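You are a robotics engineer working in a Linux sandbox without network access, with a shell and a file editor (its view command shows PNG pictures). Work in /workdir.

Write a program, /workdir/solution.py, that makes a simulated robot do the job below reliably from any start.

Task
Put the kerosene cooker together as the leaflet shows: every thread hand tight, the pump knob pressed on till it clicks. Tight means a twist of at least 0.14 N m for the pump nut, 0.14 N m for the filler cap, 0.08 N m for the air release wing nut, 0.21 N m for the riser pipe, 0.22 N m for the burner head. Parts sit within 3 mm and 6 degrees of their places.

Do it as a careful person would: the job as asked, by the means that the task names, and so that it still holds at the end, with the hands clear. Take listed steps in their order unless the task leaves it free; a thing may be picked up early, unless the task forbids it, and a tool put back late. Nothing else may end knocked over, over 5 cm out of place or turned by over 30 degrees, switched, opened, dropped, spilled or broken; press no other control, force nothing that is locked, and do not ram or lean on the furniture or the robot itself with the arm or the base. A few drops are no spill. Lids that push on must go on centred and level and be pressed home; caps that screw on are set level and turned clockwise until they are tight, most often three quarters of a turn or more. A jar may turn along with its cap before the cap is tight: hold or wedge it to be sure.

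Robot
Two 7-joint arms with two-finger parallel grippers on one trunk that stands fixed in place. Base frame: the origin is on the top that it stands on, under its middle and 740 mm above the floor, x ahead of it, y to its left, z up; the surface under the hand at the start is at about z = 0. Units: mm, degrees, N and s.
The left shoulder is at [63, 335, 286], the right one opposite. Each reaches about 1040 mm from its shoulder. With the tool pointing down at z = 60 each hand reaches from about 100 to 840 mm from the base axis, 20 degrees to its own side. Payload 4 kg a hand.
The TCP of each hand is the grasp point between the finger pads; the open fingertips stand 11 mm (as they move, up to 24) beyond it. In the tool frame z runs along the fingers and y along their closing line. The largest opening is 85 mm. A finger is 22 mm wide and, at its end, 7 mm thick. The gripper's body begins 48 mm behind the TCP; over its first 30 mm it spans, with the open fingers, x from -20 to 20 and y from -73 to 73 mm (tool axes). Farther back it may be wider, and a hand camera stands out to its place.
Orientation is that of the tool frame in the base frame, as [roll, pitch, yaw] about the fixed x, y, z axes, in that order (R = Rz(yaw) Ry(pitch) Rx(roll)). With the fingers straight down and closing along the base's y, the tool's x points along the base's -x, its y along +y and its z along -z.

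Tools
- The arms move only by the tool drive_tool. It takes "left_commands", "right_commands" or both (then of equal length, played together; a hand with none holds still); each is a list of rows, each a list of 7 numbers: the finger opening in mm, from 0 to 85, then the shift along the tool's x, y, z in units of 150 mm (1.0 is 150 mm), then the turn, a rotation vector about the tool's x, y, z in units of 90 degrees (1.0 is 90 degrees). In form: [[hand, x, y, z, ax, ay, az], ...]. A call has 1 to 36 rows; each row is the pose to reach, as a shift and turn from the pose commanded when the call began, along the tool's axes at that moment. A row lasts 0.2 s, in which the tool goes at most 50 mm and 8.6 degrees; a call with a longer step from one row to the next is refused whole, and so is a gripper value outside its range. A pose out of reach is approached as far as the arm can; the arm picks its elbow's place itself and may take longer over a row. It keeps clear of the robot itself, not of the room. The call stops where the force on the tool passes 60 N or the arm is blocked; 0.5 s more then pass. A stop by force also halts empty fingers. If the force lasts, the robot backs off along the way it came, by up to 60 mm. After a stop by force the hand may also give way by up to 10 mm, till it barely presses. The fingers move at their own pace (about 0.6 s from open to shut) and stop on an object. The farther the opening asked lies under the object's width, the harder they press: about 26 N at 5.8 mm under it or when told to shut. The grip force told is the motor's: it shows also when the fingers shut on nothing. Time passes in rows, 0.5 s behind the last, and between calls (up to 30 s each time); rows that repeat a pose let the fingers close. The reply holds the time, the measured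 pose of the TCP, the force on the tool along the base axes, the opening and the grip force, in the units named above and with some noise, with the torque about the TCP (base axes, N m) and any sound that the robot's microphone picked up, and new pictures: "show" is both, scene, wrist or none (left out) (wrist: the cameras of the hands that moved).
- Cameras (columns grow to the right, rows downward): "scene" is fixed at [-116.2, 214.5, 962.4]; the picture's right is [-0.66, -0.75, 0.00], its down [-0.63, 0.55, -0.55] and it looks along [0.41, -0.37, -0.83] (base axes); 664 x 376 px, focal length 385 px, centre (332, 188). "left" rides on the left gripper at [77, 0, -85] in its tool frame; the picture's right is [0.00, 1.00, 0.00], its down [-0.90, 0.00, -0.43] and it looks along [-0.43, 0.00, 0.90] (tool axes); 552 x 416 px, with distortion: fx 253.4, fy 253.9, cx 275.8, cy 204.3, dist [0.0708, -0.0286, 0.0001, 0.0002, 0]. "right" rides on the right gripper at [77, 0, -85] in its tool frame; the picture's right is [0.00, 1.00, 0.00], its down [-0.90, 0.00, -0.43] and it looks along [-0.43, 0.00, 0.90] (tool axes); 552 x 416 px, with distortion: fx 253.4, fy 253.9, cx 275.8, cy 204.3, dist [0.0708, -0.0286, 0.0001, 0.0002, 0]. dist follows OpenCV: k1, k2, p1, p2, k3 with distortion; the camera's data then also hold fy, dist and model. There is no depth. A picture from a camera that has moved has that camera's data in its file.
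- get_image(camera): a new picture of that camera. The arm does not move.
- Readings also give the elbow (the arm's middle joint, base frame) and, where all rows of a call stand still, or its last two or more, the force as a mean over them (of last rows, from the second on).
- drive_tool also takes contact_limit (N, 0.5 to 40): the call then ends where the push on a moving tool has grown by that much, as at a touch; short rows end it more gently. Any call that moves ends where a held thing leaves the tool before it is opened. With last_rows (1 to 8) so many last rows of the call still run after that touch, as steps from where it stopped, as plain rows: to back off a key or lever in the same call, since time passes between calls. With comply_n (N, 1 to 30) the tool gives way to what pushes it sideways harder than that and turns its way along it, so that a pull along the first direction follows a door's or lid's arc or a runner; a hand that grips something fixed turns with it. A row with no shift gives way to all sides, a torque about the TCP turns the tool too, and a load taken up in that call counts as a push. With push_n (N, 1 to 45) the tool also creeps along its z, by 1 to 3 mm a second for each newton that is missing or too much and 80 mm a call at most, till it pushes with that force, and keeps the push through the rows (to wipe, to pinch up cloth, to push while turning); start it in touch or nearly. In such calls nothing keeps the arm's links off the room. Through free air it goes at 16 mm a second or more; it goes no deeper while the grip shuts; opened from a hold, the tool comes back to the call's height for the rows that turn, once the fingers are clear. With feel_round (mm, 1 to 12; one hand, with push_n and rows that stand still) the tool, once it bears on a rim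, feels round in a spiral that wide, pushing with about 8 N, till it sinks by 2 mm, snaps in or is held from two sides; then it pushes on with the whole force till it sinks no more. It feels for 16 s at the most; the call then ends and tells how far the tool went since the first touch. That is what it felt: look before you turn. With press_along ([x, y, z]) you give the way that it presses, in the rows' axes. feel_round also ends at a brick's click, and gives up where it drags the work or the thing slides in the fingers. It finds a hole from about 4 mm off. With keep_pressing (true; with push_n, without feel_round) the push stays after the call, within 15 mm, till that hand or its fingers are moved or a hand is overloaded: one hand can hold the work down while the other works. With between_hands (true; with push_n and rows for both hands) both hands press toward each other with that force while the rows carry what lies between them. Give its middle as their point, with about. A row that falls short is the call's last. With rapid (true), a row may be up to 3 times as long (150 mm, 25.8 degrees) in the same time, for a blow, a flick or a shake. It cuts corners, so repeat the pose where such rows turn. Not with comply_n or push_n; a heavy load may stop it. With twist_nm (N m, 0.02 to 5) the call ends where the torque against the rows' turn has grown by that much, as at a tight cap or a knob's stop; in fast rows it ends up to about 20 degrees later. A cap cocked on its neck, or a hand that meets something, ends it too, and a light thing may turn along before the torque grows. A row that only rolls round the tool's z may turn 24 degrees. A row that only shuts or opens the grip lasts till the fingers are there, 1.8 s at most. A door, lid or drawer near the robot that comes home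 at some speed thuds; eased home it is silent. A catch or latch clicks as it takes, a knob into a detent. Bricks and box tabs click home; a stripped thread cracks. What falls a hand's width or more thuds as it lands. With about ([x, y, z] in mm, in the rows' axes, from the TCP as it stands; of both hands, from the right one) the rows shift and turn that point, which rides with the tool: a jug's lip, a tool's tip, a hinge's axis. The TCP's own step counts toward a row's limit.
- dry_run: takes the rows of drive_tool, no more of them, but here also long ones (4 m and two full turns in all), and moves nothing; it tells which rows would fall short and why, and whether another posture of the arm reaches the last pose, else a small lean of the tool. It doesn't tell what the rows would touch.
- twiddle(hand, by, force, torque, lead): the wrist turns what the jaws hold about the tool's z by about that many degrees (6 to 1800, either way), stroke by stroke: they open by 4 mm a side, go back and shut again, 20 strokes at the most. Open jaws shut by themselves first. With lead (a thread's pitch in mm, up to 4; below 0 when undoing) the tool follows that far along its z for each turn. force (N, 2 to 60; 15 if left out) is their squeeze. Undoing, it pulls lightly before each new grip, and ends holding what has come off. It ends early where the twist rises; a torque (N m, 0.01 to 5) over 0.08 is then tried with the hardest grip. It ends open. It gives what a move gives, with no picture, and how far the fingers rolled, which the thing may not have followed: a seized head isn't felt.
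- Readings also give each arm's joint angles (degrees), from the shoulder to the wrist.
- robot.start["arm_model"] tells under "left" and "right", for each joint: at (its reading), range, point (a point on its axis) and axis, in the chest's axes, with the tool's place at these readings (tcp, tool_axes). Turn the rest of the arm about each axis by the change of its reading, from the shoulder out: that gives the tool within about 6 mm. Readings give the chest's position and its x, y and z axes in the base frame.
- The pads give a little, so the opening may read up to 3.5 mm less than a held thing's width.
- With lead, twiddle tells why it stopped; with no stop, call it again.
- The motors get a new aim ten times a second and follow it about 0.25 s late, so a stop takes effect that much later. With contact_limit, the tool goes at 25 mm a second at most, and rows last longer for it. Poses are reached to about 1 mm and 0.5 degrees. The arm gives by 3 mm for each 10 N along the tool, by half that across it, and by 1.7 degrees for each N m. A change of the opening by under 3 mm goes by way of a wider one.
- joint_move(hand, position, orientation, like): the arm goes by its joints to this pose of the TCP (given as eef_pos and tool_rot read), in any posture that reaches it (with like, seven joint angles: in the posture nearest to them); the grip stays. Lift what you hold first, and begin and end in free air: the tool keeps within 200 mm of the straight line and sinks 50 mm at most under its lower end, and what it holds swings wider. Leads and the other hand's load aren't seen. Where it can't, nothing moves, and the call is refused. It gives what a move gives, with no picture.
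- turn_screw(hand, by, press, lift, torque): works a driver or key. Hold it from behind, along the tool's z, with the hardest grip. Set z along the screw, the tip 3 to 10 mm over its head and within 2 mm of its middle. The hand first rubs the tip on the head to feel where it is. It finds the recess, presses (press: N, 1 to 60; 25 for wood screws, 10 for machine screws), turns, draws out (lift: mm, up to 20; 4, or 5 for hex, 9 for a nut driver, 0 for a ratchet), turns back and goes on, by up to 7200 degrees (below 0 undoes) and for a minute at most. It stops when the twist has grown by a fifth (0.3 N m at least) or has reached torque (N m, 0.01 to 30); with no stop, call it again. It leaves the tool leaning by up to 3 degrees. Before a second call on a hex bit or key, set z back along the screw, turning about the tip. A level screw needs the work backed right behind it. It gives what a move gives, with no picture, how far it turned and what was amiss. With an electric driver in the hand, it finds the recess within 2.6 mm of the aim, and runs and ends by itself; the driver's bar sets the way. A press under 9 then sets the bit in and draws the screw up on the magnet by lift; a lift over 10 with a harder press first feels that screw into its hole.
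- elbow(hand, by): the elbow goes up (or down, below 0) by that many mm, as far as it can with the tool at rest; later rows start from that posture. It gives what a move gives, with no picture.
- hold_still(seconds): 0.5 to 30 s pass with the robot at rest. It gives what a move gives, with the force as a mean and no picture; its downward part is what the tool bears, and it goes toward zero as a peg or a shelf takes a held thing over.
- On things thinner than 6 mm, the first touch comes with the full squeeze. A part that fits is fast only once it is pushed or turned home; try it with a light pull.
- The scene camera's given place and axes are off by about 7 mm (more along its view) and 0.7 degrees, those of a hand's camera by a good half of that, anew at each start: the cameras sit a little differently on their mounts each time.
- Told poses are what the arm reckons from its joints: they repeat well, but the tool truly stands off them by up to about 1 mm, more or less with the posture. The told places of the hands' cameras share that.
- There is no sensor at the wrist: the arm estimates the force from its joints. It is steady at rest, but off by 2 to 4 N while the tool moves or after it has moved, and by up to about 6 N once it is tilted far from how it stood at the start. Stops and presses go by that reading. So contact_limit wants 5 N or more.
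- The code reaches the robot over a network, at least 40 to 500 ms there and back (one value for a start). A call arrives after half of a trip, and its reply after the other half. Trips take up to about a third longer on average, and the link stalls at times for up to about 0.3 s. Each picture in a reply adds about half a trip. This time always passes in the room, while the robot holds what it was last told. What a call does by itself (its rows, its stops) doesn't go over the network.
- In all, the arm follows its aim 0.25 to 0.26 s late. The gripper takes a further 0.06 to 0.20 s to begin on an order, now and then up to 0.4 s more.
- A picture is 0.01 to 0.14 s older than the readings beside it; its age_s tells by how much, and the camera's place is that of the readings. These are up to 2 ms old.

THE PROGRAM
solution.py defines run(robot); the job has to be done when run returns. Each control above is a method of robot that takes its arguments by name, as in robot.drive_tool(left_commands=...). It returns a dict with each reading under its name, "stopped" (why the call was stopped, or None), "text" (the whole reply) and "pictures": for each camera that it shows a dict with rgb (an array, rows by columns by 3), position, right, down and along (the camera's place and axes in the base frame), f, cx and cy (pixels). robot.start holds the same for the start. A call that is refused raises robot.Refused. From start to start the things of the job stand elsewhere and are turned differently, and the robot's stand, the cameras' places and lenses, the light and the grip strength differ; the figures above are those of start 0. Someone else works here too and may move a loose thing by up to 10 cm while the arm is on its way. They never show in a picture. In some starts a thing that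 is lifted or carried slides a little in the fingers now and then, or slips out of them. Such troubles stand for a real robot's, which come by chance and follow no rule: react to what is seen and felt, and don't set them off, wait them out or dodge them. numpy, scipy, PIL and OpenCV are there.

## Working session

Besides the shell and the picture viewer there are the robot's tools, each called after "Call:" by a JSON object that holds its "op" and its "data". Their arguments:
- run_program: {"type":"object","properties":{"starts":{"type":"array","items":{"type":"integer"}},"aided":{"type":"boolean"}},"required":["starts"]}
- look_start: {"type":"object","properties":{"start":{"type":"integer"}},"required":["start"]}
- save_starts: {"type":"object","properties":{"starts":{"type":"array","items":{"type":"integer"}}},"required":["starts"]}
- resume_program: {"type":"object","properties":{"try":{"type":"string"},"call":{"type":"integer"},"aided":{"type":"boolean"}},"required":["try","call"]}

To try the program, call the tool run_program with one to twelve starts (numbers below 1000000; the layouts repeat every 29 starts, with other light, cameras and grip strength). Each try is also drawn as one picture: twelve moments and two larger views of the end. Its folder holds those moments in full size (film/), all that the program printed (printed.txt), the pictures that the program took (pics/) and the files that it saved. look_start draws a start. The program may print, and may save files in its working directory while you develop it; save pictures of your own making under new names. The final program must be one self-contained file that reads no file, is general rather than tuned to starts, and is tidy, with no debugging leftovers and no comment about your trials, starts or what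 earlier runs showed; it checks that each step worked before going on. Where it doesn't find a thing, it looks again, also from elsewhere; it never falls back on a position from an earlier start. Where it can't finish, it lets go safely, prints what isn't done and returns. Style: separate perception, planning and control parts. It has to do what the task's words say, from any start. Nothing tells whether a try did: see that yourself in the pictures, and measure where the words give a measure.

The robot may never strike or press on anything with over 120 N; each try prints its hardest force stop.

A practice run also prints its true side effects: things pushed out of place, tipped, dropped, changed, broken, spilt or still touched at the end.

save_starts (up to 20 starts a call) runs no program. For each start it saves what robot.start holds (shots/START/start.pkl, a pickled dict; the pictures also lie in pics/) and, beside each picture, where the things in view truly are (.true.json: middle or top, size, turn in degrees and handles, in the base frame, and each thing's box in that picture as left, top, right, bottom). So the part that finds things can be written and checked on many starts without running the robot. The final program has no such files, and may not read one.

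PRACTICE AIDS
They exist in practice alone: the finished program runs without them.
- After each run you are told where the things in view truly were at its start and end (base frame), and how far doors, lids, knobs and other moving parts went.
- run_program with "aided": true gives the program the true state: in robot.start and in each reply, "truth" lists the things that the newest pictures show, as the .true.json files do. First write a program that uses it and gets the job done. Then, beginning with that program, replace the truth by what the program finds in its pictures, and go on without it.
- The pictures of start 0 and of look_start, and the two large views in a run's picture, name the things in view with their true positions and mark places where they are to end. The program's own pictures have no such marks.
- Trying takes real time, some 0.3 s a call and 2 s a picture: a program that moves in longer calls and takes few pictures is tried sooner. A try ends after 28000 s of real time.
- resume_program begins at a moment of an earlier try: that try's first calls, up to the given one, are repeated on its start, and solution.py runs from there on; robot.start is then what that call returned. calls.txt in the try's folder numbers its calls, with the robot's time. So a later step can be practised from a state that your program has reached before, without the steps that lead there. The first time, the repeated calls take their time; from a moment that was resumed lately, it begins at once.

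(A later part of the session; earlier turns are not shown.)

```bash
cd /workdir/runs; for d in 009_start14 010_start14 011_start14 012_start14 013_start4; do echo "--- $d"; wc $d/log.txt; cut -c1-300 $d/log.txt | head -45; done | head -190
```

```text
--- 009_start14
  271  6281 35922 009_start14/log.txt
park 7.9 l [376.7 478.3 330.2] hd 25 err [-0.51  0.28  0.2 ] [-0.  -0.  -0.1] w 85.3 0.1 F [ 0.8 -0.1  0. ] [ 0.14  0.05 -0.14] [-22   6   3  96   0  78   1]  
park 15.9 r [ 377.2 -477.1  329.9] hd -25 err [-0.01  0.72 -0.1 ] [ 0.  -0.  -0.1] w 85.3 0.1 F [-0.6 -0.6 -0.8] [ 0.19 -0.13 -0.06] [-24   6   1  96   0  78   0]  
low 25.1 l [389.7 -59.6 164.3] hd 86 err [-0.3  0.4 -0.7] [-0.08  0.31  0.27] w 85.3 0.0 F [0.1 0.2 0.1] [ 0.08 -0.01 -0.11] [  50   35    2   86   -1   60 -134]  {"left joints allow a turn about the tool's z of": [360.0, -90.0]}
roll 27.4 l [389.9 -59.8 164.4] hd -5  w 85.3 0.0 F [1.  1.  0.6] [-0.03  0.03 -0.19] [ 16  53 -67  84  49  76 -83]  {"left joints allow a turn about the tool's z of": [270.0, -180.0]}
roll 30.1 l [390.2 -59.5 164.4] hd -94  w 45.1 0.0 F [-0.8 -0.1  0.2] [ 0.17 -0.25 -0.12] [ 14  65 -86  84  64  89  -2]  {"left joints allow a turn about the tool's z of": [180.0, -270.0]}
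roll 32.9 l [389.5 -59.6 164.3] hd 176  w 12.4 0.1 F [ 0.   0.1 -0.2] [ 0.07 -0.05 -0.08] [ 14  73 -99  84  74 100  83]  {"left joints allow a turn about the tool's z of": [90.0, -360.0]}
pads Fit(values=array([-0.27, -0.36,  0.04, -0.11,  0.45, -0.05]), support=0.6504736300387091, count=1026, spread=array([0.22, 0.31, 0.11, 0.17, 0.1 , 0.07]))
tank Fit(values=array([-0.52,  0.36,  0.06, -0.6 , -1.04,  0.68, -0.23,  0.18,  0.12,  0.  ]), support=0.5795774246954909, count=3327, spread=array([0.03, 0.03, 0.5 , 0.71, 0.21, 0.09, 0.06, 0.22, 0.45, 0.01]))
low 50.8 r [389.5 -60.2 165.3] hd 174 err [0.04 0.13 0.3 ] [ 0.    0.   -0.39] w 85.3 0.2 F [ 0.1 -1.6 -0.4] [ 0.15 -0.09  0.14] [ 37  25  -3 103   2  52 133]  {"right joints allow a turn about the tool's z of": [360.0, -100.0]}
roll 53.2 r [389.4 -59.8 165.2] hd 84  w 85.3 0.0 F [-0.5 -0.2 -0.4] [-0.07 -0.2   0.  ] [ 82  38  67 104 -39  65  84]  {"right joints allow a turn about the tool's z of": [290.0, -190.0]}
roll 55.8 r [389.4 -59.9 165.6] hd -6  w 45.1 0.0 F [-1.7 -0.3  0.8] [ 0.04 -0.36 -0.04] [ 87  61  97 105 -60  89  13]  {"right joints allow a turn about the tool's z of": [200.0, -280.0]}
roll 58.5 r [389.4 -60.7 165.2] hd -96  w 11.9 0.1 F [-0.2 -0.4 -0.3] [ 0.05 -0.09  0.05] [ 85  72 110 105 -68 104 -70]  {"right joints allow a turn about the tool's z of": [110.0, -360.0]}
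pads Fit(values=array([-0.47,  0.19,  0.44, -0.05,  0.1 , -0.19]), support=0.6621381171396714, count=1098, spread=array([0.19, 0.23, 0.1 , 0.15, 0.09, 0.06]))
tank Fit(values=array([ 0.24,  0.53,  0.17, -0.02, -0.32,  1.08,  0.1 , -0.03,  0.01,  0.  ]), support=0.5900690362587467, count=3415, spread=array([0.03, 0.03, 0.5 , 0.67, 0.17, 0.08, 0.05, 0.22, 0.45, 0.01]))
dict_keys(['cooker tank', 'pump plunger', 'fibre washer', 'priming dish', 'inner burner cap', 'outer burner cap', 'cooker leg', 'pan support', 'pump nut', 'pump knob', 'filler cap', 'air release wing nut', 'riser pipe'])
above 76.9 l [ 218.6 -287.5   58.9] hd -0 err [-0.4 -0.5 -0.1] [-0.1  0.  -0.1] w 40.8 0.1 F [-0.5  0.2  0. ] [ 0.06 -0.08 -0.11] [ 75  58  -1  59   1  63 -76]  {"left joints allow a turn about the tool's z of": [280.0, -120.0]}
locate washer Fit(values=array([-0.18, -0.43,  0.08,  0.  ]), support=0.6676730940588677, count=207, spread=array([0.14, 0.1 , 0.26, 0.01]))
near 78.3 l [ 219.3 -286.9   49.8] hd -0 err [ 0.48  0.53 12.  ] [-0.1 -0.1 -0.1] w 40.8 0.0 F [ 1.  -0.1  0.4] [0.11 0.1  0.01] [ 75  58  -1  59   1  62 -76]  {"left joints allow a turn about the tool's z of": [280.0, -120.0]}
at 79.5 l [ 219.  -287.5   37.4] hd -0 err [ 0.18 -0.07 -0.4 ] [-0.1 -0.1 -0.1] w 40.8 0.1 F [-0.3 -0.1  1.2] [ 0.1  -0.02 -0.09] [ 75  60  -1  60   1  61 -76]  {"left joints allow a turn about the tool's z of": [280.0, -120.0]}
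at 80.5 l [ 218.9 -287.6   38.5] hd -0 err [ 0.08 -0.17  0.7 ] [ 0.3  0.2 -0.1] w 40.8 0.1 F [-0.1 -0.5  1. ] [ 0.14  0.03 -0.06] [ 75  60  -1  59   1  62 -76]  {"left joints allow a turn about the tool's z of": [280.0, -120.0]}
shut 81.6 l [ 218.9 -287.7   38.5] hd -0 err [ 0.08 -0.27  0.7 ] [ 0.3  0.2 -0.1] w 24.8 24.6 F [ 0.  -0.4  1.2] [ 0.14  0.05 -0.08] [ 75  60  -1  59   1  62 -76]  {"left joints allow a turn about the tool's z of": [280.0, -120.0]}
lift 83.1 l [ 218.4 -287.4   98.7] hd -0  w 24.8 25.2 F [-0.9 -1.6  0.3] [ 0.38 -0.15 -0.15] [ 75  56  -1  56   1  69 -76]  {"left joints allow a turn about the tool's z of": [280.0, -120.0]}
in hand [-0.    0.   22.42] Fit(values=array([-0.43, -0.53, -0.44,  0.53,  0.17,  0.  ]), support=0.6398598118219261, count=88, spread=array([0.18, 0.51, 0.74, 0.79, 0.93, 0.01]))
tank Fit(values=array([-0.85, -1.65,  0.69, -0.14]), support=0.5819583153876567, count=775, spread=array([0.06, 0.06, 0.14, 0.04]))
in hand [-0.    0.   22.42] Fit(values=array([-0.72,  0.39,  0.1 , -0.29,  0.06, -0.  ]), support=0.5270470199559579, count=91, spread=array([0.19, 0.54, 0.75, 0.83, 0.92, 0.01]))
hover 93.1 l [390.  -61.4 122.4] hd -50 err [-0.25 -0.06 -0.11] [ 0.06 -0.08 -0.16] w 24.8 25.2 F [ 0.4 -0.4  1.4] [ 0.12 -0.04 -0.07] [48 38 -2 88  2 54 -1]  {"left joints allow a turn about the tool's z of": [220.0, -220.0]}
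hover 94.0 l [389.8 -61.3 122.1] hd -50 err [-0.45  0.04 -0.41] [-0.26  0.31 -0.26] w 24.8 24.9 F [-0.2 -0.1  1.3] [ 0.07 -0.1  -0.1 ] [48 38 -2 88  1 54 -1]  {"left joints allow a turn about the tool's z of": [220.0, -220.0]}
hover 95.0 l [389.9 -61.3 122. ] hd -50 err [-0.35  0.04 -0.51] [ 0.06 -0.08  0.34] w 24.8 25.0 F [0.2 0.1 1.1] [ 0.11 -0.07 -0.12] [48 38 -2 88  2 54 -2]  {"left joints allow a turn about the tool's z of": [220.0, -220.0]}
lowered 97.9 l [389.9 -61.3 109.7] hd -50  w 24.8 25.3 F [-0.1 -0.1  1.7] [ 0.11 -0.1  -0.06] [48 39 -2 89  2 52 -2] stopped in row 8 (left hand): the force on the tool changed by as much as was asked; the commanded pose now lies on the row's line, as far along as the tool got {"left joints allow a 
   part z 87.28000185536044
open 99.0 l [390.  -61.2 109.5] hd -50  w 36.7 0.1 F [ 0.2 -0.4  1. ] [ 0.14 -0.11 -0.08] [48 39 -2 89  2 52 -2]  {"left joints allow a turn about the tool's z of": [220.0, -220.0]}
TRUTH [{'name': 'cooker tank', 'centre': [390.0, -60.0, 57.0], 'size': [170.0, 170.0, 113.0], 'yaw': 66.0, 'tilt': 0, 'foot_top_z': [0.0, 113.0]}, {'name': 'fibre washer', 'centre': [390.0, -61.0, 88.0], 'size': [25.0, 24.0, 3.0], 'yaw': -139.0, 'tilt': 0, 'foot_top_z': [86.0, 89.0]}] seat [390.25 -
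above 110.3 l [202.2  78.2 126. ] hd 20 err [0.2 0.2 0. ] [-0.2   0.25  0.  ] w 21.9 0.1 F [0.5 0.3 0.9] [ 0.06  0.03 -0.07] [ 56  15  -5 130   2  35 -82]  {"left joints allow a turn about the tool's z of": [350.0, -150.0]}
locate plunger Fit(values=array([ 0.05,  0.09,  0.02, -0.  ]), support=0.5650482531480773, count=231, spread=array([0.27, 0.15, 0.29, 0.01]))
near 111.5 l [201.7  78.1 102.6] hd 20 err [-0.35  0.01 12.42] [ 0.2  -0.25  0.  ] w 21.9 0.0 F [ 1.9 -0.4  1.6] [ 0.08  0.13 -0.07] [ 57  19  -4 132   3  30 -84]  {"left joints allow a turn about the tool's z of": [350.0, -150.0]}
at 112.8 l [202.3  77.8  90.1] hd 20 err [ 0.25 -0.29 -0.08] [ 0.2  -0.25  0.  ] w 21.9 0.1 F [ 1.1 -0.2  0.9] [ 0.06  0.13 -0.02] [ 58  21  -4 132   4  27 -84]  {"left joints allow a turn about the tool's z of": [330.0, -160.0]}
at 113.7 l [202.2  77.9  90.3] hd 20 err [ 0.15 -0.19  0.12] [-0.13  0.06  0.  ] w 21.9 0.1 F [ 0.6 -0.3  0.8] [ 0.07  0.11 -0.02] [ 57  21  -4 133   3  27 -84]  {"left joints allow a turn about the tool's z of": [330.0, -160.0]}
shut 114.8 l [202.2  77.9  90.3] hd 20 err [ 0.15 -0.19  0.12] [-0.09 -0.03  0.1 ] w 5.7 23.2 F [ 0.2 -0.3  0.6] [0.11 0.03 0.01] [ 57  21  -4 133   3  27 -84]  {"left joints allow a turn about the tool's z of": [330.0, -160.0]}
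lift 116.3 l [202.7  78.6 149.9] hd 20  w 5.7 23.0 F [-0.3 -0.3  0.5] [ 0.1  -0.12 -0.13] [ 55  12  -6 128   2  40 -82]  {"left joints allow a turn about the tool's z of": [350.0, -100.0]}
in hand [-0.08  0.   84.28] Fit(values=array([ 0.16, -1.25,  0.12, -0.19, -0.29,  0.  ]), support=0.7536058571061612, count=80, spread=array([0.25, 0.46, 0.93, 0.65, 0.58, 0.01]))
tank Fit(values=array([ 0.36,  0.99, -0.23, -0.03]), support=0.6391901556088098, count=673, spread=array([0.09, 0.08, 0.26, 0.06]))
in hand [-0.08  0.   84.28] Fit(values=array([ 0.45, -0.61,  0.16, -0.09, -0.5 ,  0.  ]), support=0.5683896735029461, count=81, spread=array([0.28, 0.53, 0.95, 0.82, 0.58, 0.01]))
hover 125.9 l [412.2 -11.  203.9] hd -44 err [0.74 0.31 1.17] [-0.14 -0.14  0.17] w 5.7 23.1 F [ 0.7 -0.3  0.4] [ 0.1  -0.06 -0.12] [44 30  0 87  0 64  0]  {"left joints allow a turn about the tool's z of": [220.0, -230.0]}
hover 126.8 l [411.2 -11.5 202.4] hd -44 err [-0.26 -0.19 -0.33] [0.35 0.22 0.17] w 5.7 23.5 F [0.7 0.7 1.7] [-0.05 -0.05 -0.08] [44 30  0 86  0 64  0]  {"left joints allow a turn about the tool's z of": [220.0, -230.0]}
hover 127.8 l [411.2 -11.5 202.2] hd -44 err [-0.26 -0.19 -0.53] [-0.14 -0.14 -0.33] w 5.7 23.7 F [1.  0.4 1.4] [-0.03  0.01 -0.09] [44 30  0 87  0 63  0]  {"left joints allow a turn about the tool's z of": [220.0, -230.0]}
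--- 010_start14
  69 1266 5996 010_start14/log.txt
regrip 539.5 r [440.6 -83.8 129.2] hd -172  w 4.1 21.6 F [-2.1  1.2 -1. ] [ 0.1  -0.24  0.01] [ -6  52 -68  98  52  68 111]  {"right joints allow a turn about the tool's z of": [360.0, -80.0]}
turn 544.9 r [441.  -83.7 128.4] hd 8  w 4.1 21.3 F [-0.3  0.8  3.1] [-0.01 -0.07 -0.05] [ 19  33 -20 100  14  50 -37]  {"right joints allow a turn about the tool's z of": [210.0, -260.0]}
[(8.0, 92.0, 0), (66.0, 0.0, 0)]
regrip 552.2 r [441.1 -83.8 125.9] hd -172  w 12.7 24.6 F [0.5 0.1 0. ] [ 0.07 -0.07 -0.05] [ -8  61 -81  99  62  78 103]  {"right joints allow a turn about the tool's z of": [360.0, -80.0]}
turn 557.6 r [441.6 -83.9 127.6] hd 8  w 4.1 21.0 F [-1.8 -0.3  5.8] [-0.05 -0.14 -0.06] [  9  37 -37  99  27  53 -49]  {"right joints allow a turn about the tool's z of": [210.0, -260.0]}
[(-172.0, 91.0, 0), (66.0, 0.0, 0)]
regrip 565.5 r [440.8 -84.1 125. ] hd -172  w 12.7 24.8 F [-0.9  0.  -1.3] [ 0.14 -0.22 -0.07] [ -8  60 -80  99  62  77 103]  {"right joints allow a turn about the tool's z of": [360.0, -80.0]}
turn 570.9 r [441.9 -83.8 124.2] hd 8  w 12.7 24.8 F [ 0.4 -1.5  3.3] [ 0.19 -0.06 -0.05] [ 10  37 -35 100  26  52 -48]  {"right joints allow a turn about the tool's z of": [210.0, -260.0]}
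[(9.0, 91.0, 0), (66.0, 0.0, 0)]
regrip 578.4 r [440.6 -84.  121.4] hd -172  w 12.7 25.4 F [-0.1 -0.1  0.1] [ 0.11 -0.11 -0.15] [ -8  63 -82  99  64  79 102]  {"right joints allow a turn about the tool's z of": [360.0, -80.0]}
turn 583.8 r [441.9 -83.7 120.4] hd 8  w 12.7 24.8 F [ 0.3 -0.1  3. ] [ 0.06 -0.26 -0.1 ] [  8  38 -38 100  29  52 -51]  {"right joints allow a turn about the tool's z of": [210.0, -260.0]}
[(-171.0, 90.0, 0), (66.0, 0.0, 0)]
regrip 592.0 r [441.  -84.1 118.3] hd -172  w 12.7 24.9 F [-0.5 -0.3 -1.7] [ 0.07 -0.16 -0.05] [ -8  66 -86  99  66  82 100]  {"right joints allow a turn about the tool's z of": [360.0, -80.0]}
turn 597.4 r [441.9 -84.1 117.4] hd 8  w 12.7 24.8 F [-0.7 -0.6  4.4] [ 0.12 -0.09 -0.03] [  5  40 -43 100  33  54 -54]  {"right joints allow a turn about the tool's z of": [210.0, -260.0]}
[(9.0, 90.0, 0), (66.0, 0.0, 0)]
regrip 605.6 r [440.9 -84.2 115.1] hd -172  w 12.7 24.4 F [ 0.3 -1.8 -0.4] [ 0.43  0.01 -0.15] [ -8  66 -85 100  67  81 100]  {"right joints allow a turn about the tool's z of": [360.0, -80.0]}
turn 611.0 r [441.9 -83.9 114.4] hd 8  w 12.7 24.9 F [ 0.7 -1.7  2.6] [ 0.16 -0.15 -0.1 ] [  5  40 -43 100  34  53 -54]  {"right joints allow a turn about the tool's z of": [210.0, -260.0]}
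[(-171.0, 89.0, 0), (66.0, 0.0, 0)]
regrip 618.5 r [440.6 -84.1 111.4] hd -172  w 12.7 24.9 F [-0.1 -0.1 -1.3] [ 0.09 -0.17 -0.06] [ -8  66 -85 100  67  81 100]  {"right joints allow a turn about the tool's z of": [360.0, -80.0]}
turn 623.9 r [442.2 -83.9 110.6] hd 8  w 12.7 24.3 F [ 0.8 -2.   6.2] [ 0.06 -0.08 -0.06] [  5  41 -43 100  34  52 -55]  {"right joints allow a turn about the tool's z of": [210.0, -260.0]}
[(9.0, 89.0, 0), (66.0, 0.0, 0)]
regrip 631.8 r [440.7 -84.3 108.6] hd -172  w 14.9 24.6 F [-0.9  1.2  0.9] [-0.23 -0.19 -0.11] [ -8  67 -86 100  68  83  99]  {"right joints allow a turn about the tool's z of": [360.0, -80.0]}
turn 637.3 r [441.9 -84.6 110.4] hd 8  w 12.7 24.7 F [ 2.3 -1.1  4.5] [ 0.01  0.01 -0.05] [  4  42 -45 100  36  54 -56]  {"right joints allow a turn about the tool's z of": [210.0, -260.0]}
[(-170.0, 88.0, 0), (66.0, 0.0, 0)]
wing hd 4.2 z 108.2 Tz -0.01 Fz 0.5 w 34.0  
wing hd 0.4 z 108.6 Tz -0.11 Fz 0.0 w 34.0  
wing hd -3.7 z 108.5 Tz -0.09 Fz -1.0 w 34.0  [(-170.0, 88.0, 0), (66.0, 0.0, 0)]
wing hd -7.6 z 108.3 Tz -0.04 Fz 0.2 w 34.0  
wing hd -11.6 z 108.4 Tz -0.08 Fz -1.2 w 34.0  
wing hd -15.6 z 108.2 Tz -0.07 Fz -0.4 w 34.0  [(-170.0, 88.0, 0), (66.0, 0.0, 0)]
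wing hd -19.7 z 109.0 Tz -0.16 Fz -1.5 w 34.0  
wing hd -23.7 z 108.6 Tz -0.08 Fz 0.2 w 34.0  
wing hd -27.7 z 108.4 Tz -0.06 Fz 0.0 w 34.0  [(-170.0, 88.0, 0), (66.0, 0.0, 0)]
wing hd -31.8 z 109.2 Tz -0.09 Fz -0.5 w 34.0  
wing hd -35.6 z 108.5 Tz -0.09 Fz -1.6 w 34.0  
wing hd -39.8 z 108.3 Tz 0.01 Fz -0.3 w 34.0  [(-170.0, 88.0, 0), (66.0, 0.0, 0)]
wing hd -43.7 z 108.0 Tz -0.13 Fz 0.6 w 34.0  
wing hd -47.7 z 108.3 Tz -0.01 Fz -1.8 w 34.0  
wing hd -51.6 z 109.2 Tz -0.1 Fz -0.1 w 34.0  [(-170.0, 88.0, 0), (66.0, 0.0, 0)]
wing hd -55.5 z 109.0 Tz -0.11 Fz -0.9 w 34.0  
wing hd -59.7 z 108.7 Tz -0.15 Fz -0.3 w 34.0  
wing hd -63.6 z 108.8 Tz -0.02 Fz -1.3 w 34.0  [(-170.0, 88.0, 0), (66.0, 0.0, 0)]
filler hd 77.0 z 113.3 Tz -0.16 Fz -1.0 w 44.8  
filler hd 73.8 z 113.3 Tz -0.08 Fz -1.4 w 44.8  
filler hd 71.0 z 113.0 Tz -0.09 Fz 0.4 w 44.8  [(141.0, 86.0, 0), (66.0, 0.0, 0)]
--- 011_start14
  79 1411 7908 011_start14/log.txt
[440.2 -83.9 329.6] [515.  -73.  414.8] -0.07
[440.2 -83.9 329.7] [515.  -73.  414.9] -0.07
[440.2 -83.9 329.7] [515.  -73.  414.9] -0.07
[440.2 -83.9 329.7] [515.  -73.  414.9] -0.09
[440.2 -83.9 329.7] [515.  -73.  414.9] -0.04
wing stroke 0 180 [441.3 -83.5 129.1] 4.1 [ 3.9  1.6 -1.6] -0.01  
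wing stroke 1 360 [440.9 -83.3 128.8] 4.1 [-1.1 -0.7  0. ] -0.1  
wing stroke 2 540 [441.5 -83.7 128.1] 4.1 [ 1.4  1.3 -0.5] -0.03  
wing stroke 3 720 [441.1 -83.6 127.5] 4.1 [ 0.6  1.2 -0.1] 0.0  
wing stroke 4 900 [441.1 -83.8 126.5] 4.1 [-0.5 -1.4  0.5] -0.1  
wing stroke 5 1081 [441.  -83.6 126.3] 4.1 [ 1.7 -0.5  0.9] 0.03  
wing stroke 6 1261 [441.4 -83.7 126.4] 4.1 [ 1.8 -1.  -0.4] -0.06  
wing stroke 7 1441 [440.9 -83.6 125.1] 4.1 [-0.6 -1.6 -0.3] 0.0  
wing stroke 8 1621 [441.6 -83.7 124.9] 4.1 [ 3.3 -1.  -1. ] -0.04  
wing stroke 9 1802 [441.3 -83.8 124.6] 4.1 [ 1.8 -1.4 -0.7] -0.05  
wing stroke 10 1982 [441.6 -83.7 123.7] 4.1 [ 4.1 -0.5  0.4] -0.01  
wing stroke 11 2139 [441.  -83.8 123.8] 4.3 [-0.7 -2.   1.4] 0.23  stopped in row 21 (right hand): the torque grew by
[(-148.0, 86.0, 0), (66.0, 0.0, 0)]
wing 0.4  | 26:0.34,0.32  -148.0/66.0 | 0.59  | 20:0.52,0.51  -148.0/66.0 | 0.61  | 14:0.53,0.52  -148.0/66.0 | 0.45  | 8:0.51,0.4  -149.0/65.0 | 0.59  | 2:0.58,0.56  -149.0/65.0 | 0.52  | -4:0.55,0.52  -149.0/65.0 | 0.44  | -10:0.44,0.39  -150.0/64.0
crept 709.1 r [442.7 -85.4 123.9] hd -10  w 17.3 24.6 F [ 2.8 -3.7 -0.9] [-0.03 -0.25  0.39] [ -5  51 -67  99  52  67 -88]  
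above 728.2 l [  61.7 -215.6  286.5] hd 30 err [ -2.3  -1.6 183.5] [ 0.14 -0.04  0.1 ] w 44.0 0.0 F [-0.5  0.  -0.4] [ 0.17 -0.23 -0.04] [  90   34    0   63    0   83 -120]  {'left hand out of reach, approached as far as the arm can': 'row 1 (row 1: the arm would meet the other arm; short by 35.0 m
locate riser Fit(values=array([-0.31, -1.42,  0.01, -0.  ]), support=0.7098718521380227, count=164, spread=array([0.22, 0.21, 0.3 , 0.01]))
at 731.2 l [  61.7 -215.5  286.5] hd 30 err [ -1.99  -0.08 257.96] [ 0.14 -0.04  0.1 ] w 44.0 0.0 F [-0.4  0.1 -0.6] [ 0.17 -0.21 -0.05] [  90   34    0   63    0   83 -120]  {'left hand out of reach, approached as far as the arm can': 'row 1 (row 1: the arm would meet the other arm; short by 37.0 m
shut 732.5 l [  61.7 -215.5  286.5] hd 30 err [ -1.99  -0.08 257.96] [ 0.14 -0.04  0.1 ] w 0.0 20.3 F [-0.4  0.  -0.6] [ 0.17 -0.23 -0.05] [  90   34    0   63    0   83 -120]  
lift 734.0 l [  61.8 -215.3  345.8] hd 30  w 0.0 19.9 F [-0.1 -1.1 -0.7] [ 0.2  -0.07 -0.2 ] [  90   34    0   53    0   94 -120]  
in hand [  1.26   0.   286.49] Fit(values=array([ 0.33, -0.11, -0.05,  0.16,  0.24, -0.  ]), support=0.255828409741392, count=82, spread=array([0.7 , 0.68, 0.99, 0.85, 0.82, 0.01]))
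tank Fit(values=array([-1.02,  2.32,  0.21, -2.09]), support=0.6705012493825427, count=380, spread=array([0.19, 0.19, 0.46, 0.13]))
in hand [  1.26   0.   286.49] Fit(values=array([-0.06, -0.13,  0.  ,  0.09,  0.01,  0.  ]), support=0.2107473288481414, count=82, spread=array([0.72, 0.66, 0.99, 0.84, 0.86, 0.01]))
hover 747.4 l [386.3 -59.2 384.3] hd -74 err [-0.42  0.38 -0.1 ] [-0.06  0.19  0.  ] w 0.0 20.3 F [-0.3 -1.4 -0.3] [ 0.35 -0.07 -0.05] [48 28 -3 56  1 97 23]  
lowered 750.5 l [386.8 -59.2 370.5] hd -74  w 0.0 20.3 F [ 0.3 -0.8  0.8] [ 0.25 -0.01 -0.01] [48 28 -3 58  1 94 23]  
   part z 84.01113492745668
riser stroke 0 80 [386.1 -59.5 370.3] 0.0 [ 0.2 -0.2 -0.7] -0.04  
riser stroke 1 160 [387.  -58.9 370. ] 0.0 [-0.6  0.1 -0.5] 0.02  
riser stroke 2 240 [386.5 -59.7 369.3] 0.0 [-1.2  0.1 -0.5] -0.08  
riser stroke 3 320 [386.6 -59.5 370. ] 0.0 [-0.2  0.1 -0.8] -0.06  
riser stroke 4 400 [386.7 -59.6 368.9] 0.0 [-0.1 -0.2 -1.1] -0.19  
riser stroke 5 481 [386.8 -59.7 369. ] 0.0 [ 0.   0.1 -0.4] -0.11  
riser stroke 6 561 [386.8 -59.4 368. ] 0.0 [ 0.1  0.1 -0.6] -0.06  
riser stroke 7 641 [386.1 -59.9 367.7] 0.0 [-0.2 -0.4  0.3] -0.03  
riser stroke 8 721 [386.8 -60.  367.4] 0.0 [-1.2 -0.3  0.4] -0.14  
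riser stroke 9 801 [386.9 -59.7 367.5] 0.0 [ 0.6 -1.3 -0.2] -0.04  
riser stroke 10 881 [386.6 -59.9 367. ] 0.0 [ 0.2 -0.4 -0.6] 0.07  
riser stroke 11 961 [386.4 -59.4 367.3] 0.0 [-0.8  0.  -0.1] -0.14  
riser stroke 12 1041 [386.7 -59.1 366.8] 0.0 [ 0.  -0.9 -0.1] -0.1  
riser stroke 13 1122 [386.5 -59.6 366.7] 0.0 [-0.8 -1.1 -1.2] -0.01  
--- 012_start14
  11  384 2549 012_start14/log.txt
{'stopped': None, 'text': 'right hand would fall short: row 1, 2 (row 1: joint 4 at its end (1 is at the shoulder); short by 73.0 mm and 7.0 degrees; no clear posture reaches the last pose from here)', 'right hand would fall short': 'row 1, 2 (row 1: joint 4 at its end (1 is at the shoulder); short 
R 1 70 0:-no 10:-no 20:-no 30:-ok 40:Iok 50:Iok 60:Iok
R 1 85 0:-no 10:-no 20:-no 30:-ok 40:Iok 50:Iok 60:Iok
{'stopped': None, 'text': 'every row is in reach', 'every row is in reach': '', 'truth': [{'name': 'cooker tank', 'centre': [390.0, -60.0, 57.0], 'size': [170.0, 170.0, 113.0], 'yaw': 66.0, 'tilt': 0, 'foot_top_z': [0.0, 113.0]}, {'name': 'pump plunger', 'centre': [202.0, 78.0, 46.0], 'size': [15.0,
R 1 100 0:-no 10:-no 20:-no 30:-ok 40:Iok 50:Iok 60:Iok
R 1 120 0:-no 10:-no 20:-ok 30:Iok 40:Iok 50:Iok 60:Iok
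R 1 150 0:-no 10:-no 20:-ok 30:Iok 40:Iok 50:Iok 60:Iok
R 1 180 0:-no 10:-ok 20:Iok 30:Iok 40:Iok 50:Iok 60:Iok
R 1 210 0:-no 10:Iok 20:Iok 30:Iok 40:Iok 50:Iok 60:Iok
{'stopped': None, 'text': 'every row is in reach', 'every row is in reach': '', 'truth': [{'name': 'cooker tank', 'centre': [390.0, -60.0, 57.0], 'size': [170.0, 170.0, 113.0], 'yaw': 66.0, 'tilt': 0, 'foot_top_z': [0.0, 113.0]}, {'name': 'pump plunger', 'centre': [202.0, 78.0, 46.0], 'size': [15.0,
R 1 240 0:-ok 10:Iok 20:Iok 30:Iok 40:Iok 50:Iok 60:Iok
--- 013_start4
  103  1847 10093 013_start4/log.txt
pads Fit(values=array([ 0.63,  0.06, -0.95, -0.08, -0.13,  0.11]), support=0.6292272873259274, count=990, spread=array([0.24, 0.33, 0.13, 0.18, 0.1 , 0.07]))
tank [-0.19  0.03 -0.02  0.02 -0.88  0.64 -0.15  0.    0.03  0.  ]
pads Fit(values=array([ 1.06,  0.22,  0.07, -0.3 , -0.37,  0.04]), support=0.648450374620399, count=1080, spread=array([0.2 , 0.26, 0.11, 0.16, 0.09, 0.06]))
tank [ 0.26  0.19  0.05 -0.11 -1.51  0.62 -0.41  0.08 -0.    0.  ]
locate washer [0.05 0.03 0.02 0.  ] 0.69
shut 83.2 l [ 219.3 -236.9   38. ] hd 0 err [0.25 0.07 0.27] [-0.1  0.1  0.1] w 24.8 37.0 F [0.9 1.3 1.8] [-0.24  0.04  0.05] [ 74  53  -1  74   1  53 -75]  
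in hand [-0.21  0.   21.98] [ 0.02  1.02  0.17 -0.51 -0.06  0.  ] 0.54
tank [-0.23 -0.06 -0.05 -0.04]
in hand [-0.21  0.   21.98] [-0.51 -1.06  0.33  0.02 -0.07  0.  ] 0.4
lowered 98.4 l [404.9  19.2 109.7] hd -42  w 24.3 37.2 F [0.4 1.3 2.9] [-0.2   0.03  0.07] [41 34 -1 99  1 47 -1] stopped in row 8 (left hand): the force on the tool changed  
   part z 87.71511175594743
TRUTH [([404.0, 20.0, 57.0], [0.0, 113.0], 166.0, 0), ([405.0, 20.0, 88.0], [86.0, 89.0], -152.0, 0)] seat [404.12  19.8   85.35]
locate riser [-0.96 -0.39 -0.09  0.  ] 0.75
shut 116.9 r [ 414.8 -139.6   27.3] hd 28 err [-0.24 -0.21 -0.13] [ 0.   -0.   -0.12] w 27.5 36.6 F [0.7 0.2 1.2] [0.02 0.18 0.02] [ 28  38   0 115   0  27   0]  
in hand [ 0.31  0.   27.39] [ 0.03 -0.06  0.61  0.71 -0.45  0.  ] 0.49
tank [ 0.41  0.53 -0.25  0.11]
in hand [ 0.31  0.   27.39] [-1.02 -0.99  0.36 -0.04  0.3   0.  ] 0.47
lowered 132.3 r [403.4  18.9 120.9] hd 135  w 26.7 36.7 F [0.  0.  1.3] [ 0.15 -0.11 -0.16] [44 36 -2 93  2 51 88] stopped in row 5 (right hand): the force on the tool changed 
   part z 93.50745255113787
riser stroke 0 30 [403.3  18.9 120.8] 26.7 [0.5 0.1 1.5] 0.0  stopped in row 6 (right hand): the torque grew by 
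[(-148.0, 93.0, 0), (166.0, 0.0, 0)]
riser -0.06  | 100:0.02,0.01  -154.0/166.0 | -0.03  | 94:0.03,0.01  -160.0/166.0 | 0.0  | 88:0.0,-0.02  -166.0/166.0 | -0.02  | 82:0.14,0.11  -172.0/166.0 | 0.03  | 76:-0.05,-0.03  -178.0/166.0 | 0.15  | 70:0.06,0.06  177.0/166.0
crept 151.8 r [403.2  18.9 120.6] hd 70  w 26.7 37.0 F [0.1 0.  1.4] [0.1  0.13 0.06] [ 54  36  13  94 -10  52  33]  
TRUTH [([404.0, 19.0, 57.0], [0.0, 113.0], 166.0, 0), ([404.0, 19.0, 125.0], [93.0, 156.0], 177.0, 0)] seat [403.6   19.39  88.11]
locate dish [-1.23 -0.47 -0.05 -0.  ] 0.67
shut 166.8 r [ 309.2 -155.9   28.2] hd 35 err [2.43 0.57 6.05] [-0.43 -0.79 -0.16] w 51.3 36.6 F [ 1.9 -1.3 16.3] [-0.39  0.   -0.02] [ 36  32   1 134   0  14  -1]  
in hand [-2.51  0.   28.22] [ 0.2  -0.   -1.43 -0.12 -0.94  0.  ] 0.66
tank [ 0.23  1.04 -0.   -0.05]
in hand [-2.51  0.   28.22] [ 0.25 -0.14 -1.45 -0.35 -0.78  0.  ] 0.66
lowered 179.9 r [405.   20.2 171.3] hd 45  w 50.5 34.0 F [ 0.8 -1.1  1.7] [0.28 0.18 0.02] [44 32 -2 89  1 59 -1] stopped in row 10 (right hand): the force on the tool change 
   part z 143.0888500914047
TRUTH [([404.0, 19.0, 57.0], [0.0, 113.0], 166.0, 0), ([405.0, 20.0, 150.0], [143.0, 156.0], 60.0, 0)] seat [403.12  18.43 139.1 ]
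locate head [-0.99  1.54 -0.02  0.  ] 0.25
shut 194.1 r [ 352.5 -308.2   60.7] hd 4 err [-0.51  0.26  0.13] [-0.11  0.09  0.09] w 49.1 36.9 F [-0.9  0.4  0.8] [0.27 0.03 0.1 ] [  4  26   0 134   0  21   0]  
```

```bash
cd /workdir/runs; grep -l -i "twiddle" */calls.txt; for d in $(grep -l -i "twiddle" */calls.txt | xargs -n1 dirname); do echo "--- $d"; grep -n -i twiddle $d/calls.txt | cut -c1-200; grep -h -i -E "rose|rolled|stroke" $d/printed.txt $d/log.txt 2>/dev/null | cut -c1-420 | head -12; done; grep -n "^wing " 011_start14/log.txt | tail -1 | cut -c1-900; sed -n 40,69p 010_start14/log.txt | cut -c1-150
```

```text
009_start14/calls.txt
010_start14/calls.txt
011_start14/calls.txt
--- 009_start14
95:95 217.9 s twiddle
97:97 258.7 s twiddle
135:135 366.0 s twiddle
137:137 406.9 s twiddle
190:190 480.0 s twiddle
twiddle 217.9 r [ 367.8 -109.1  114.3] hd -144  w 51.6 0.1 F [-0.9 -0.7 -0.8] [ 0.09 -0.18 -0.02] [  70   30   47  117  -31   45 -148]  {'fingers rolled': 720.0, 'strokes': 5}
twiddle 258.7 r [ 367.  -109.8  113.1] hd -82  w 51.6 0.1 F [-0.6  0.1 -0.4] [-0.13 -0.03 -0.09] [ 60  27  32 117 -21  41 -97] the twist at the wrist rose to the torque asked for {'fingers rolled': 336.0, 'strokes': 4}
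twiddle 366.0 r [410.2 -10.8 131.1] hd -138  w 47.5 0.1 F [ 0.5 -1.1  0.8] [ 0.14  0.01 -0.05] [  69   38   42   97  -29   57 -154]  {'fingers rolled': 720.0, 'strokes': 5}
twiddle 406.9 r [411.  -10.5 129.9] hd -79  w 47.2 0.0 F [ 0.  -0.6  0.2] [0.02 0.03 0.03] [  60   35   28   96  -20   54 -103] the twist at the wrist rose to the torque asked for {'fingers rolled': 352.0, 'strokes': 4}
twiddle 480.0 l [382.2 -53.7 345.5] hd -50  w 0.0 17.1 F [0.9 0.  0.6] [ 0.08  0.08 -0.02] [50 26  0 65  0 88  0] the jaws are shut, and hold nothing {'fingers rolled': 0.0, 'strokes': 0}
--- 010_start14
95:95 217.9 s twiddle
97:97 258.7 s twiddle
135:135 366.0 s twiddle
137:137 406.9 s twiddle
190:190 480.0 s twiddle
--- 011_start14
95:95 217.9 s twiddle
97:97 258.7 s twiddle
135:135 366.0 s twiddle
137:137 406.9 s twiddle
190:190 480.0 s twiddle
wing stroke 0 180 [441.3 -83.5 129.1] 4.1 [ 3.9  1.6 -1.6] -0.01  
wing stroke 1 360 [440.9 -83.3 128.8] 4.1 [-1.1 -0.7  0. ] -0.1  
wing stroke 2 540 [441.5 -83.7 128.1] 4.1 [ 1.4  1.3 -0.5] -0.03  
wing stroke 3 720 [441.1 -83.6 127.5] 4.1 [ 0.6  1.2 -0.1] 0.0  
wing stroke 4 900 [441.1 -83.8 126.5] 4.1 [-0.5 -1.4  0.5] -0.1  
wing stroke 5 1081 [441.  -83.6 126.3] 4.1 [ 1.7 -0.5  0.9] 0.03  
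wing stroke 6 1261 [441.4 -83.7 126.4] 4.1 [ 1.8 -1.  -0.4] -0.06  
wing stroke 7 1441 [440.9 -83.6 125.1] 4.1 [-0.6 -1.6 -0.3] 0.0  
wing stroke 8 1621 [441.6 -83.7 124.9] 4.1 [ 3.3 -1.  -1. ] -0.04  
wing stroke 9 1802 [441.3 -83.8 124.6] 4.1 [ 1.8 -1.4 -0.7] -0.05  
wing stroke 10 1982 [441.6 -83.7 123.7] 4.1 [ 4.1 -0.5  0.4] -0.01  
wing stroke 11 2139 [441.  -83.8 123.8] 4.3 [-0.7 -2.   1.4] 0.23  stopped in row 21 (right hand): the torque grew by
19:wing 0.4  | 26:0.34,0.32  -148.0/66.0 | 0.59  | 20:0.52,0.51  -148.0/66.0 | 0.61  | 14:0.53,0.52  -148.0/66.0 | 0.45  | 8:0.51,0.4  -149.0/65.0 | 0.59  | 2:0.58,0.56  -149.0/65.0 | 0.52  | -4:0.55,0.52  -149.0/65.0 | 0.44  | -10:0.44,0.39  -150.0/64.0
wing hd -55.5 z 109.0 Tz -0.11 Fz -0.9 w 34.0  
wing hd -59.7 z 108.7 Tz -0.15 Fz -0.3 w 34.0  
wing hd -63.6 z 108.8 Tz -0.02 Fz -1.3 w 34.0  [(-170.0, 88.0, 0), (66.0, 0.0, 0)]
filler hd 77.0 z 113.3 Tz -0.16 Fz -1.0 w 44.8  
filler hd 73.8 z 113.3 Tz -0.08 Fz -1.4 w 44.8  
filler hd 71.0 z 113.0 Tz -0.09 Fz 0.4 w 44.8  [(141.0, 86.0, 0), (66.0, 0.0, 0)]
filler hd 67.9 z 113.2 Tz 0.06 Fz 0.3 w 34.8  
filler hd 65.0 z 113.2 Tz 0.26 Fz -0.6 w 34.3  
filler hd 62.2 z 113.2 Tz 0.22 Fz 0.6 w 34.3  [(138.0, 86.0, 0), (66.0, 0.0, 0)]
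filler hd 59.4 z 113.2 Tz 0.13 Fz -1.4 w 34.3  
filler hd 56.3 z 113.2 Tz 0.27 Fz -1.4 w 34.3  
filler hd 53.5 z 113.2 Tz 0.21 Fz -0.6 w 34.3  [(135.0, 86.0, 0), (66.0, 0.0, 0)]
filler hd 50.3 z 113.2 Tz 0.19 Fz -0.5 w 34.8  
filler hd 47.3 z 113.1 Tz 0.28 Fz -1.6 w 34.8  
filler hd 44.0 z 113.1 Tz 0.13 Fz -2.3 w 34.8  [(135.0, 86.0, 0), (66.0, 0.0, 0)]
filler hd 41.2 z 113.0 Tz 0.0 Fz 1.0 w 34.8  
filler hd 37.7 z 113.0 Tz 0.02 Fz -1.1 w 34.8  
filler hd 34.7 z 113.0 Tz -0.06 Fz 0.5 w 34.3  [(135.0, 86.0, 0), (66.0, 0.0, 0)]
filler hd 32.2 z 113.0 Tz 0.09 Fz 0.9 w 34.3  
filler hd 29.5 z 113.0 Tz 0.3 Fz -1.3 w 34.3  
filler hd 26.2 z 113.1 Tz 0.36 Fz -0.8 w 34.8  [(134.0, 86.0, 0), (65.0, 0.0, 0)]
filler hd 23.3 z 113.0 Tz 0.18 Fz -1.2 w 34.8  
filler hd 20.5 z 113.0 Tz 0.25 Fz 0.4 w 34.8  
filler hd 17.1 z 112.9 Tz 0.08 Fz -1.1 w 34.8  [(134.0, 86.0, 0), (65.0, 0.0, 0)]
filler hd 14.1 z 112.8 Tz 0.12 Fz -0.5 w 34.8  
filler hd 11.1 z 112.8 Tz 0.11 Fz -0.5 w 34.8  
filler hd 7.9 z 112.9 Tz 0.02 Fz -0.8 w 34.8  [(134.0, 86.0, 0), (65.0, 0.0, 0)]
filler hd 5.0 z 112.9 Tz -0.01 Fz -1.8 w 34.8  
filler hd 2.0 z 112.8 Tz -0.01 Fz 0.9 w 34.8  
filler hd -0.9 z 112.8 Tz 0.22 Fz 0.1 w 34.8  [(134.0, 86.0, 0), (65.0, 0.0, 0)]
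```

```bash
cd /workdir/runs; grep -n "twiddle" 009_start14/solution.py | cut -c1-220; grep -n "twist_nm" 013_start4/solution.py 011_start14/solution.py | cut -c1-220; sed -n '274,284p' 017_start9/calls.txt; for s in 14 9; do awk '/SEARCH/,0' 017_start$s/log.txt | grep -E "find_again|lifted|STOPPED" | cut -c1-150 | head -24; done
```

```text
661:            a.note(robot.twiddle(hand=a.side, by=720, force=20, torque=torque, lead=1.5)); a.say('twiddle'); log(a.reply['text'][:700]); a.opening = a.width
013_start4/solution.py:689:            a.step([0, 0, pitch * sweep / 360, 0, 0, sweep], twist_nm=twist)
011_start14/solution.py:678:            a.step([0, 0, pitch * sweep / 360, 0, 0, sweep], twist_nm=twist)
274 852.5 s drive_tool
275 854.0 s drive_tool
276 856.6 s elbow
277 862.8 s drive_tool
278 867.6 s drive_tool
279 869.1 s drive_tool
280 871.8 s elbow
281 878.0 s drive_tool
282 882.7 s drive_tool
283 884.1 s drive_tool
284 886.8 s elbow
 984.8 #285   find_again v67 iller cap q0.29 n107 [421.2 628.2   8.5] t0.0 moved [ 0.3  4.8 -8.4] [([366.0, -108.0, 95.0], 0)] 0.3s
1307.6 #349   find_again v91 iller cap q0.23 n135 [245.9 622.4  17.3] t91.5 moved [-10.2  -6.4   0.5] [([366.0, -108.0, 95.0], 0)] 0.3s
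1600.4 #407   find_again v115 iller cap q0.34 n107 [235.6 644.6   8.5] t0.0 moved [-4.3 21.3 -8.6] [([366.0, -108.0, 95.0], 0)] 0.3s
1883.7 #465   find_again v139 iller cap q0.25 n128 [404.  641.   17.6] t89.3 moved [-11.   16.4   0.2] [([366.0, -108.0, 95.0], 0)] 0.4s
2188.6 #525   find_again v163 iller cap q0.24 n128 [403.7 640.2  17.3] t90.3 moved [-12.3  15.8  -0.5] [([366.0, -108.0, 95.0], 0)] 0.4s
2498.8 #585   find_again v187 iller cap q0.33 n107 [412.4 646.5   8.5] t0.0 moved [-1.4 21.2 -9.1] [([366.0, -108.0, 95.0], 0)] 0.4s
2800.7 #647   find_again v211 iller cap q0.25 n128 [403.7 639.8  17.3] t89.4 moved [-11.9  15.4  -0.4] [([366.0, -108.0, 95.0], 0)] 0.4s
3109.0 #708   find_again v235 iller cap q0.27 n130 [240.6 624.4  17.2] t92.0 moved [ 1.5 -7.5  8.7] [([366.0, -108.0, 95.0], 0)] 0.4s
3417.4 #767   find_again v259 iller cap q0.28 n106 [243.7 623.2  17.9] t89.3 moved [ 1.4 -1.7  0.1] [([366.0, -108.0, 95.0], 0)] 0.4s
3420.4 #769   find_again v260 iller cap q0.29 n259 [243.7 623.   17.9] t88.3 moved [-0.  -0.1  0. ] [([366.0, -108.0, 95.0], 0)] 0.7s
1276.2 #376   find_again v74 iller cap q0.20 n105 [323.2 575.6   8.5] t0.0 moved [  5.4 -11.   -9.4] [([410.0, -63.0, 95.0], 0)] 0.3s
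1600.0 #434   find_again v98 iller cap q0.32 n129 [332.  570.4  17.4] t95.8 moved [ 3.9 -2.7  0.4] [([410.0, -63.0, 95.0], 0)] 0.3s
1937.4 #494   find_again v122 iller cap q0.31 n129 [407.4 573.1  17.2] t90.1 moved [-6.9 -1.1  0.1] [([410.0, -63.0, 95.0], 0)] 0.4s
2286.5 #556   find_again v146 iller cap q0.35 n127 [413.  571.5  17.7] t95.3 moved [-1.5 -3.4  0.2] [([410.0, -63.0, 95.0], 0)] 0.4s
2289.9 #558   find_again v147 iller cap q0.28 n312 [412.9 571.5  17.6] t94.7 moved [-0.  -0.  -0.1] [([410.0, -63.0, 95.0], 0)] 0.7s
2303.8 #564   find_again v148 iller cap q0.35 n129 [414.1 571.9  17.3] t92.9 moved [ 1.1  0.4 -0.3] [([410.0, -63.0, 95.0], 0)] 0.3s
2307.2 #566   find_again v149 iller cap q0.27 n317 [415.5 575.7  18.1] t93.8 moved [1.4 3.8 0.8] [([410.0, -63.0, 95.0], 0)] 0.8s
2610.4 #625   find_again v173 iller cap q0.34 n127 [415.5 575.3  17.3] t92.6 moved [ 3.1 -2.7 -0.8] [([410.0, -63.0, 95.0], 0)] 0.2s
2965.3 #687   find_again v197 iller cap q0.26 n105 [403.7 586.1  17.1] t96.9 moved [-1.3 -0.9  0. ] [([410.0, -63.0, 95.0], 0)] 0.4s
2968.8 #689   find_again v198 iller cap q0.37 n203 [420.6 573.4  17.6] t95.8 moved [ 16.9 -12.8   0.6] [([410.0, -63.0, 95.0], 0)] 0.7s
3311.1 #752   find_again v223 iller cap q0.31 n131 [405.6 585.9  17.6] t89.8 moved [-15.7  11.    0.2] [([410.0, -63.0, 95.0], 0)] 0.4s
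```

```bash
cd /workdir/runs; head -47 017_start9/log.txt | cut -c1-170; cat ../plib.py | head -60
```

```text
   0.0 #0 pid 5240 /workdir/runs/017_start9 vm 16:22:40
  27.4 #14 SETBACK the right arm refused a move (it found no way there; nothing moved) None call<swing<follow<travel<view_from<<genexpr><explore<survey<run<run<<m
  27.4 #14 SETBACK the left arm has no free way None travel<view_from<<genexpr><explore<survey<run<run<<module><_run_code<_
  27.4 #14 SETBACK the left arm has no free way None travel<view_from<<genexpr><explore<survey<run<run<<module><_run_code<_
  33.8 #15   went right [222.2 -89.7 315. ] 1 tres 0.0 [ 52.  -2.  -4. 107.   0.  75. -80.]
  42.3 #18   went right [ 360.  -330.1  335. ] 1 tres 0.0 [  7.  -1.   7. 103.   0.  78.   0.]
  45.8 #19   went left [395.5 151.5 315. ] 1 tres 0.0 [27. 10. -1. 94. -0. 76. 80.]
  54.3 #22   went left [275.5 135.9 315. ] 1 tres 0.0 [ 37.  -2.  -5. 107.  -0.  75.   1.]
  60.9 #24   went left [428.7 238.  315. ] 1 tres 0.0 [13. 10. -0. 94.  0. 76. 80.]
  67.5 #26   went right [ 475.  -109.4  315. ] 1 tres 0.0 [28. 22. -0. 77.  0. 81. 80.]
  68.6 #27   large tank q0.57 n2120 [ 413.6 -119.2   56.5] t0.0 4.0s
  78.1 #28   went right [ 357.  -627.1  335. ] 1 tres 0.0 [-44.  15.   2.  84.  -1.  81.   1.]
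  87.3 #29   went left [  -5.4 -135.5  315. ] 1 tres 0.0 [ 97.  22.  -2.  77.   1.  81. -81.]
  94.1 #31   went left [272.1 117.8 335. ] 1 tres 0.0 [ 54.  -2.  10. 103.   0.  78.  -0.]
 102.8 #32   went right [ 620.  -330.1  315. ] 1 tres 0.0 [ -1.  36.  -2.  55.   1.  90. 149.]
 109.5 #34   went left [603.4 194.4 315. ] 1 tres 0.0 [14. 36.  1. 55. -0. 90. 80.]
 116.2 #36   went left [423.7 539.9 335. ] 1 tres 0.0 [-30.  15.   1.  84.  -1.  81.   1.]
 128.9 #37   went right [220.7 111.6 315. ] 1 tres 0.0 [ 70.  22.   1.  77.  -0.  81. -80.]
 134.6 #39   went right [ 620.  -330.1  315. ] 1 tres 0.0 [ -0.  36.   0.  55.  -0.  90. -79.]
 135.7 #40   large rts board q0.67 n795 [ 328.7 -425.5    4. ] t0.0 0.7s
 135.7 #40   large od holder q0.58 n757 [117.4 115.8  20. ] t0.0 1.3s
 135.7 #40   rods ['p plunger q0.47 n145 [135.8  13.6  46. ] t0.1', 'ooker leg q0.52 n288 [126.9  63.6 105.5] t0.4', 'ooker leg q0.48 n101 [117.3 115.4 105.5] t0.2', 'ook
 135.7 #40   large n support q0.63 n3126 [343.1 164.1  11. ] t0.0 1.6s
 145.8 #41   went right [ 465.7 -438.8  335. ] 1 tres 0.0 [-16.  15.  -0.  84.   0.  81.   0.]
 155.0 #43   went left [ 413.6 -119.2  175. ] 2 tres 0.0 [ 52.  42.   0.  70.   0.  68. 120.]
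 163.7 #45   went left [ 413.6 -119.2  175. ] 1 tres 0.0 [52. 42.  0. 70. -0. 68.  0.]
 172.4 #47   went left [ 413.6 -119.2  175. ] 1 tres 0.0 [  52.   42.    1.   70.   -1.   68. -119.]
 181.8 #49   went left [319.8 179.9 335. ] 1 tres 0.0 [ 28.  -1.  -2. 102.   0.  78.   0.]
 188.9 #50   went right [ 413.7 -119.1  175. ] 1 tres 0.0 [ 28.  23.  -3. 104.   2.  53. 118.]
 197.5 #52   went right [ 413.7 -119.1  175. ] 1 tres 0.0 [ 30.  23.  -0. 105.  -0.  53.   0.]
 206.1 #54   went right [ 413.7 -119.1  175. ] 1 tres 0.0 [  33.   22.    3.  105.   -1.   52. -118.]
 207.3 #55   large rts board q0.67 n795 [ 329.4 -425.5    4. ] t0.0 0.7s
 207.3 #55   large od holder q0.58 n757 [117.6 116.3  20. ] t0.0 1.1s
 207.3 #55   rods ['p plunger q0.47 n145 [135.8  13.9  46. ] t0.1', 'ooker leg q0.52 n288 [126.8  63.9 105.5] t0.4', 'ooker leg q0.46 n101 [117.5 115.4 105.5] t0.1', 'ook
 207.3 #55   large n support q0.65 n3128 [343.4 164.4  11. ] t0.0 1.8s
 207.3 #55   small 37.8s 
      pump knob q0.73 n161 [ 380.1 -609.2   12.5] t0.0 
      iller cap q0.65 n208 [ 169.6 -274.8    8.5] t0.0 
      pump nut q0.62 n254 [ 272.8 -204.4    7.6] t0.0 
      ming dish q0.59 n558 [ 193.2 -121.7    6.5] t0.0 
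      re washer q0.59 n147 [ 219.3 -338.2   17.5] t0.0 
      iser pipe q0.58 n257 [ 361.2 -537.8   39.5] t0.0 
      urner cap q0.55 n227 [ 580.6 -314.9   14.5] t0.0 
      rner head q0.52 n653 [ 504.9 -311.6   19.6] t72.0 
       wing nut q0.51 n180 [ 226.4 -191.6   14. ] t0.0 
      urner cap q0.45 n127 [ 542.7 -596.2   10.5] t0.0
 207.3 #55 == fibre washer cpu 60 mem 331 16:27:54
exec(open('pre.py').read())
def linkages(k):
    s=pickle.load(open(f'shots/{k}/start.pkl','rb'))
    return [Linkage(s['arm_model'][h],np.array(s['chest position'])) for h in('left','right')], s['pictures']['scene']['position']
def play(room,L,tank,things):
    pl=Planner(room,L); last=None; out=[]
    for step in STEPS:
        t0=time.time(); c=[t for t in things if t.kind is step.kind]
        if not c: out.append(step.kind.name[-6:]+' -'); room.add(Thing(step.kind,tank.pose@step.place)); continue
        th=min(c,key=lambda t:flat_distance(t.middle,tank.middle)); things.remove(th); s=step.kind.name[-6:]; may=tilt_of(th.pose)+10
        for _ in range(4):
            p=pl.choose(th,step,tank.pose,may,last)
            if p is None: s+=' NONE'; break
            last=p.linkage; lean=tilt_of(p.grip.pose@turn(X,180))*np.sign(-p.grip.pose[0,2])
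            s+=f" {'LR'[L.index(last)]}{p.cost:.1f}"+(f'^{lean:.0f}' if abs(lean)>1 else '')
            if p.spot is None:
                if step.thread: room.refresh(without=th); s+=' w%d'%pl.seating(last,p.grip,step,tank.pose)[2]
                break
            room.remove(th); th=Thing(th.kind,p.spot); room.add(th); may=tilt_of(p.spot)-45; s+=f'>({p.spot[0,3]:.0f},{p.spot[1,3]:.0f},t{tilt_of(p.spot):.0f})'
        room.remove(th); room.add(Thing(step.kind,tank.pose@step.place))
        if time.time()-t0>8: s+=' %.0fs'%(time.time()-t0)
        out.append(s)
    return ' | '.join(out)
def scene(k):
    r=f'016_start{k}'; al,_=load_cal(r); L,mast=linkages(k); room=Room([l.foot for l in L])
    for v in al:
        if v.tag in('first','survey','tank'): room.carve(v)
    things=[Thing(KINDS[n],p,q) for n,p,q in pickle.load(open(f'runs/{r}/all.pkl','rb'))]; room.add(*things)
    return room,L,things
def tank_of(k):
    for f in sorted(glob.glob(f'shots/{k}/pics/*.true.json')):
        J=json.load(open(f)); T=J if isinstance(J,list) else J['things']
        for t in T:
            if t['name']=='cooker tank': return shift(*t['centre'][:2])@turn(Z,t['yaw'])
```

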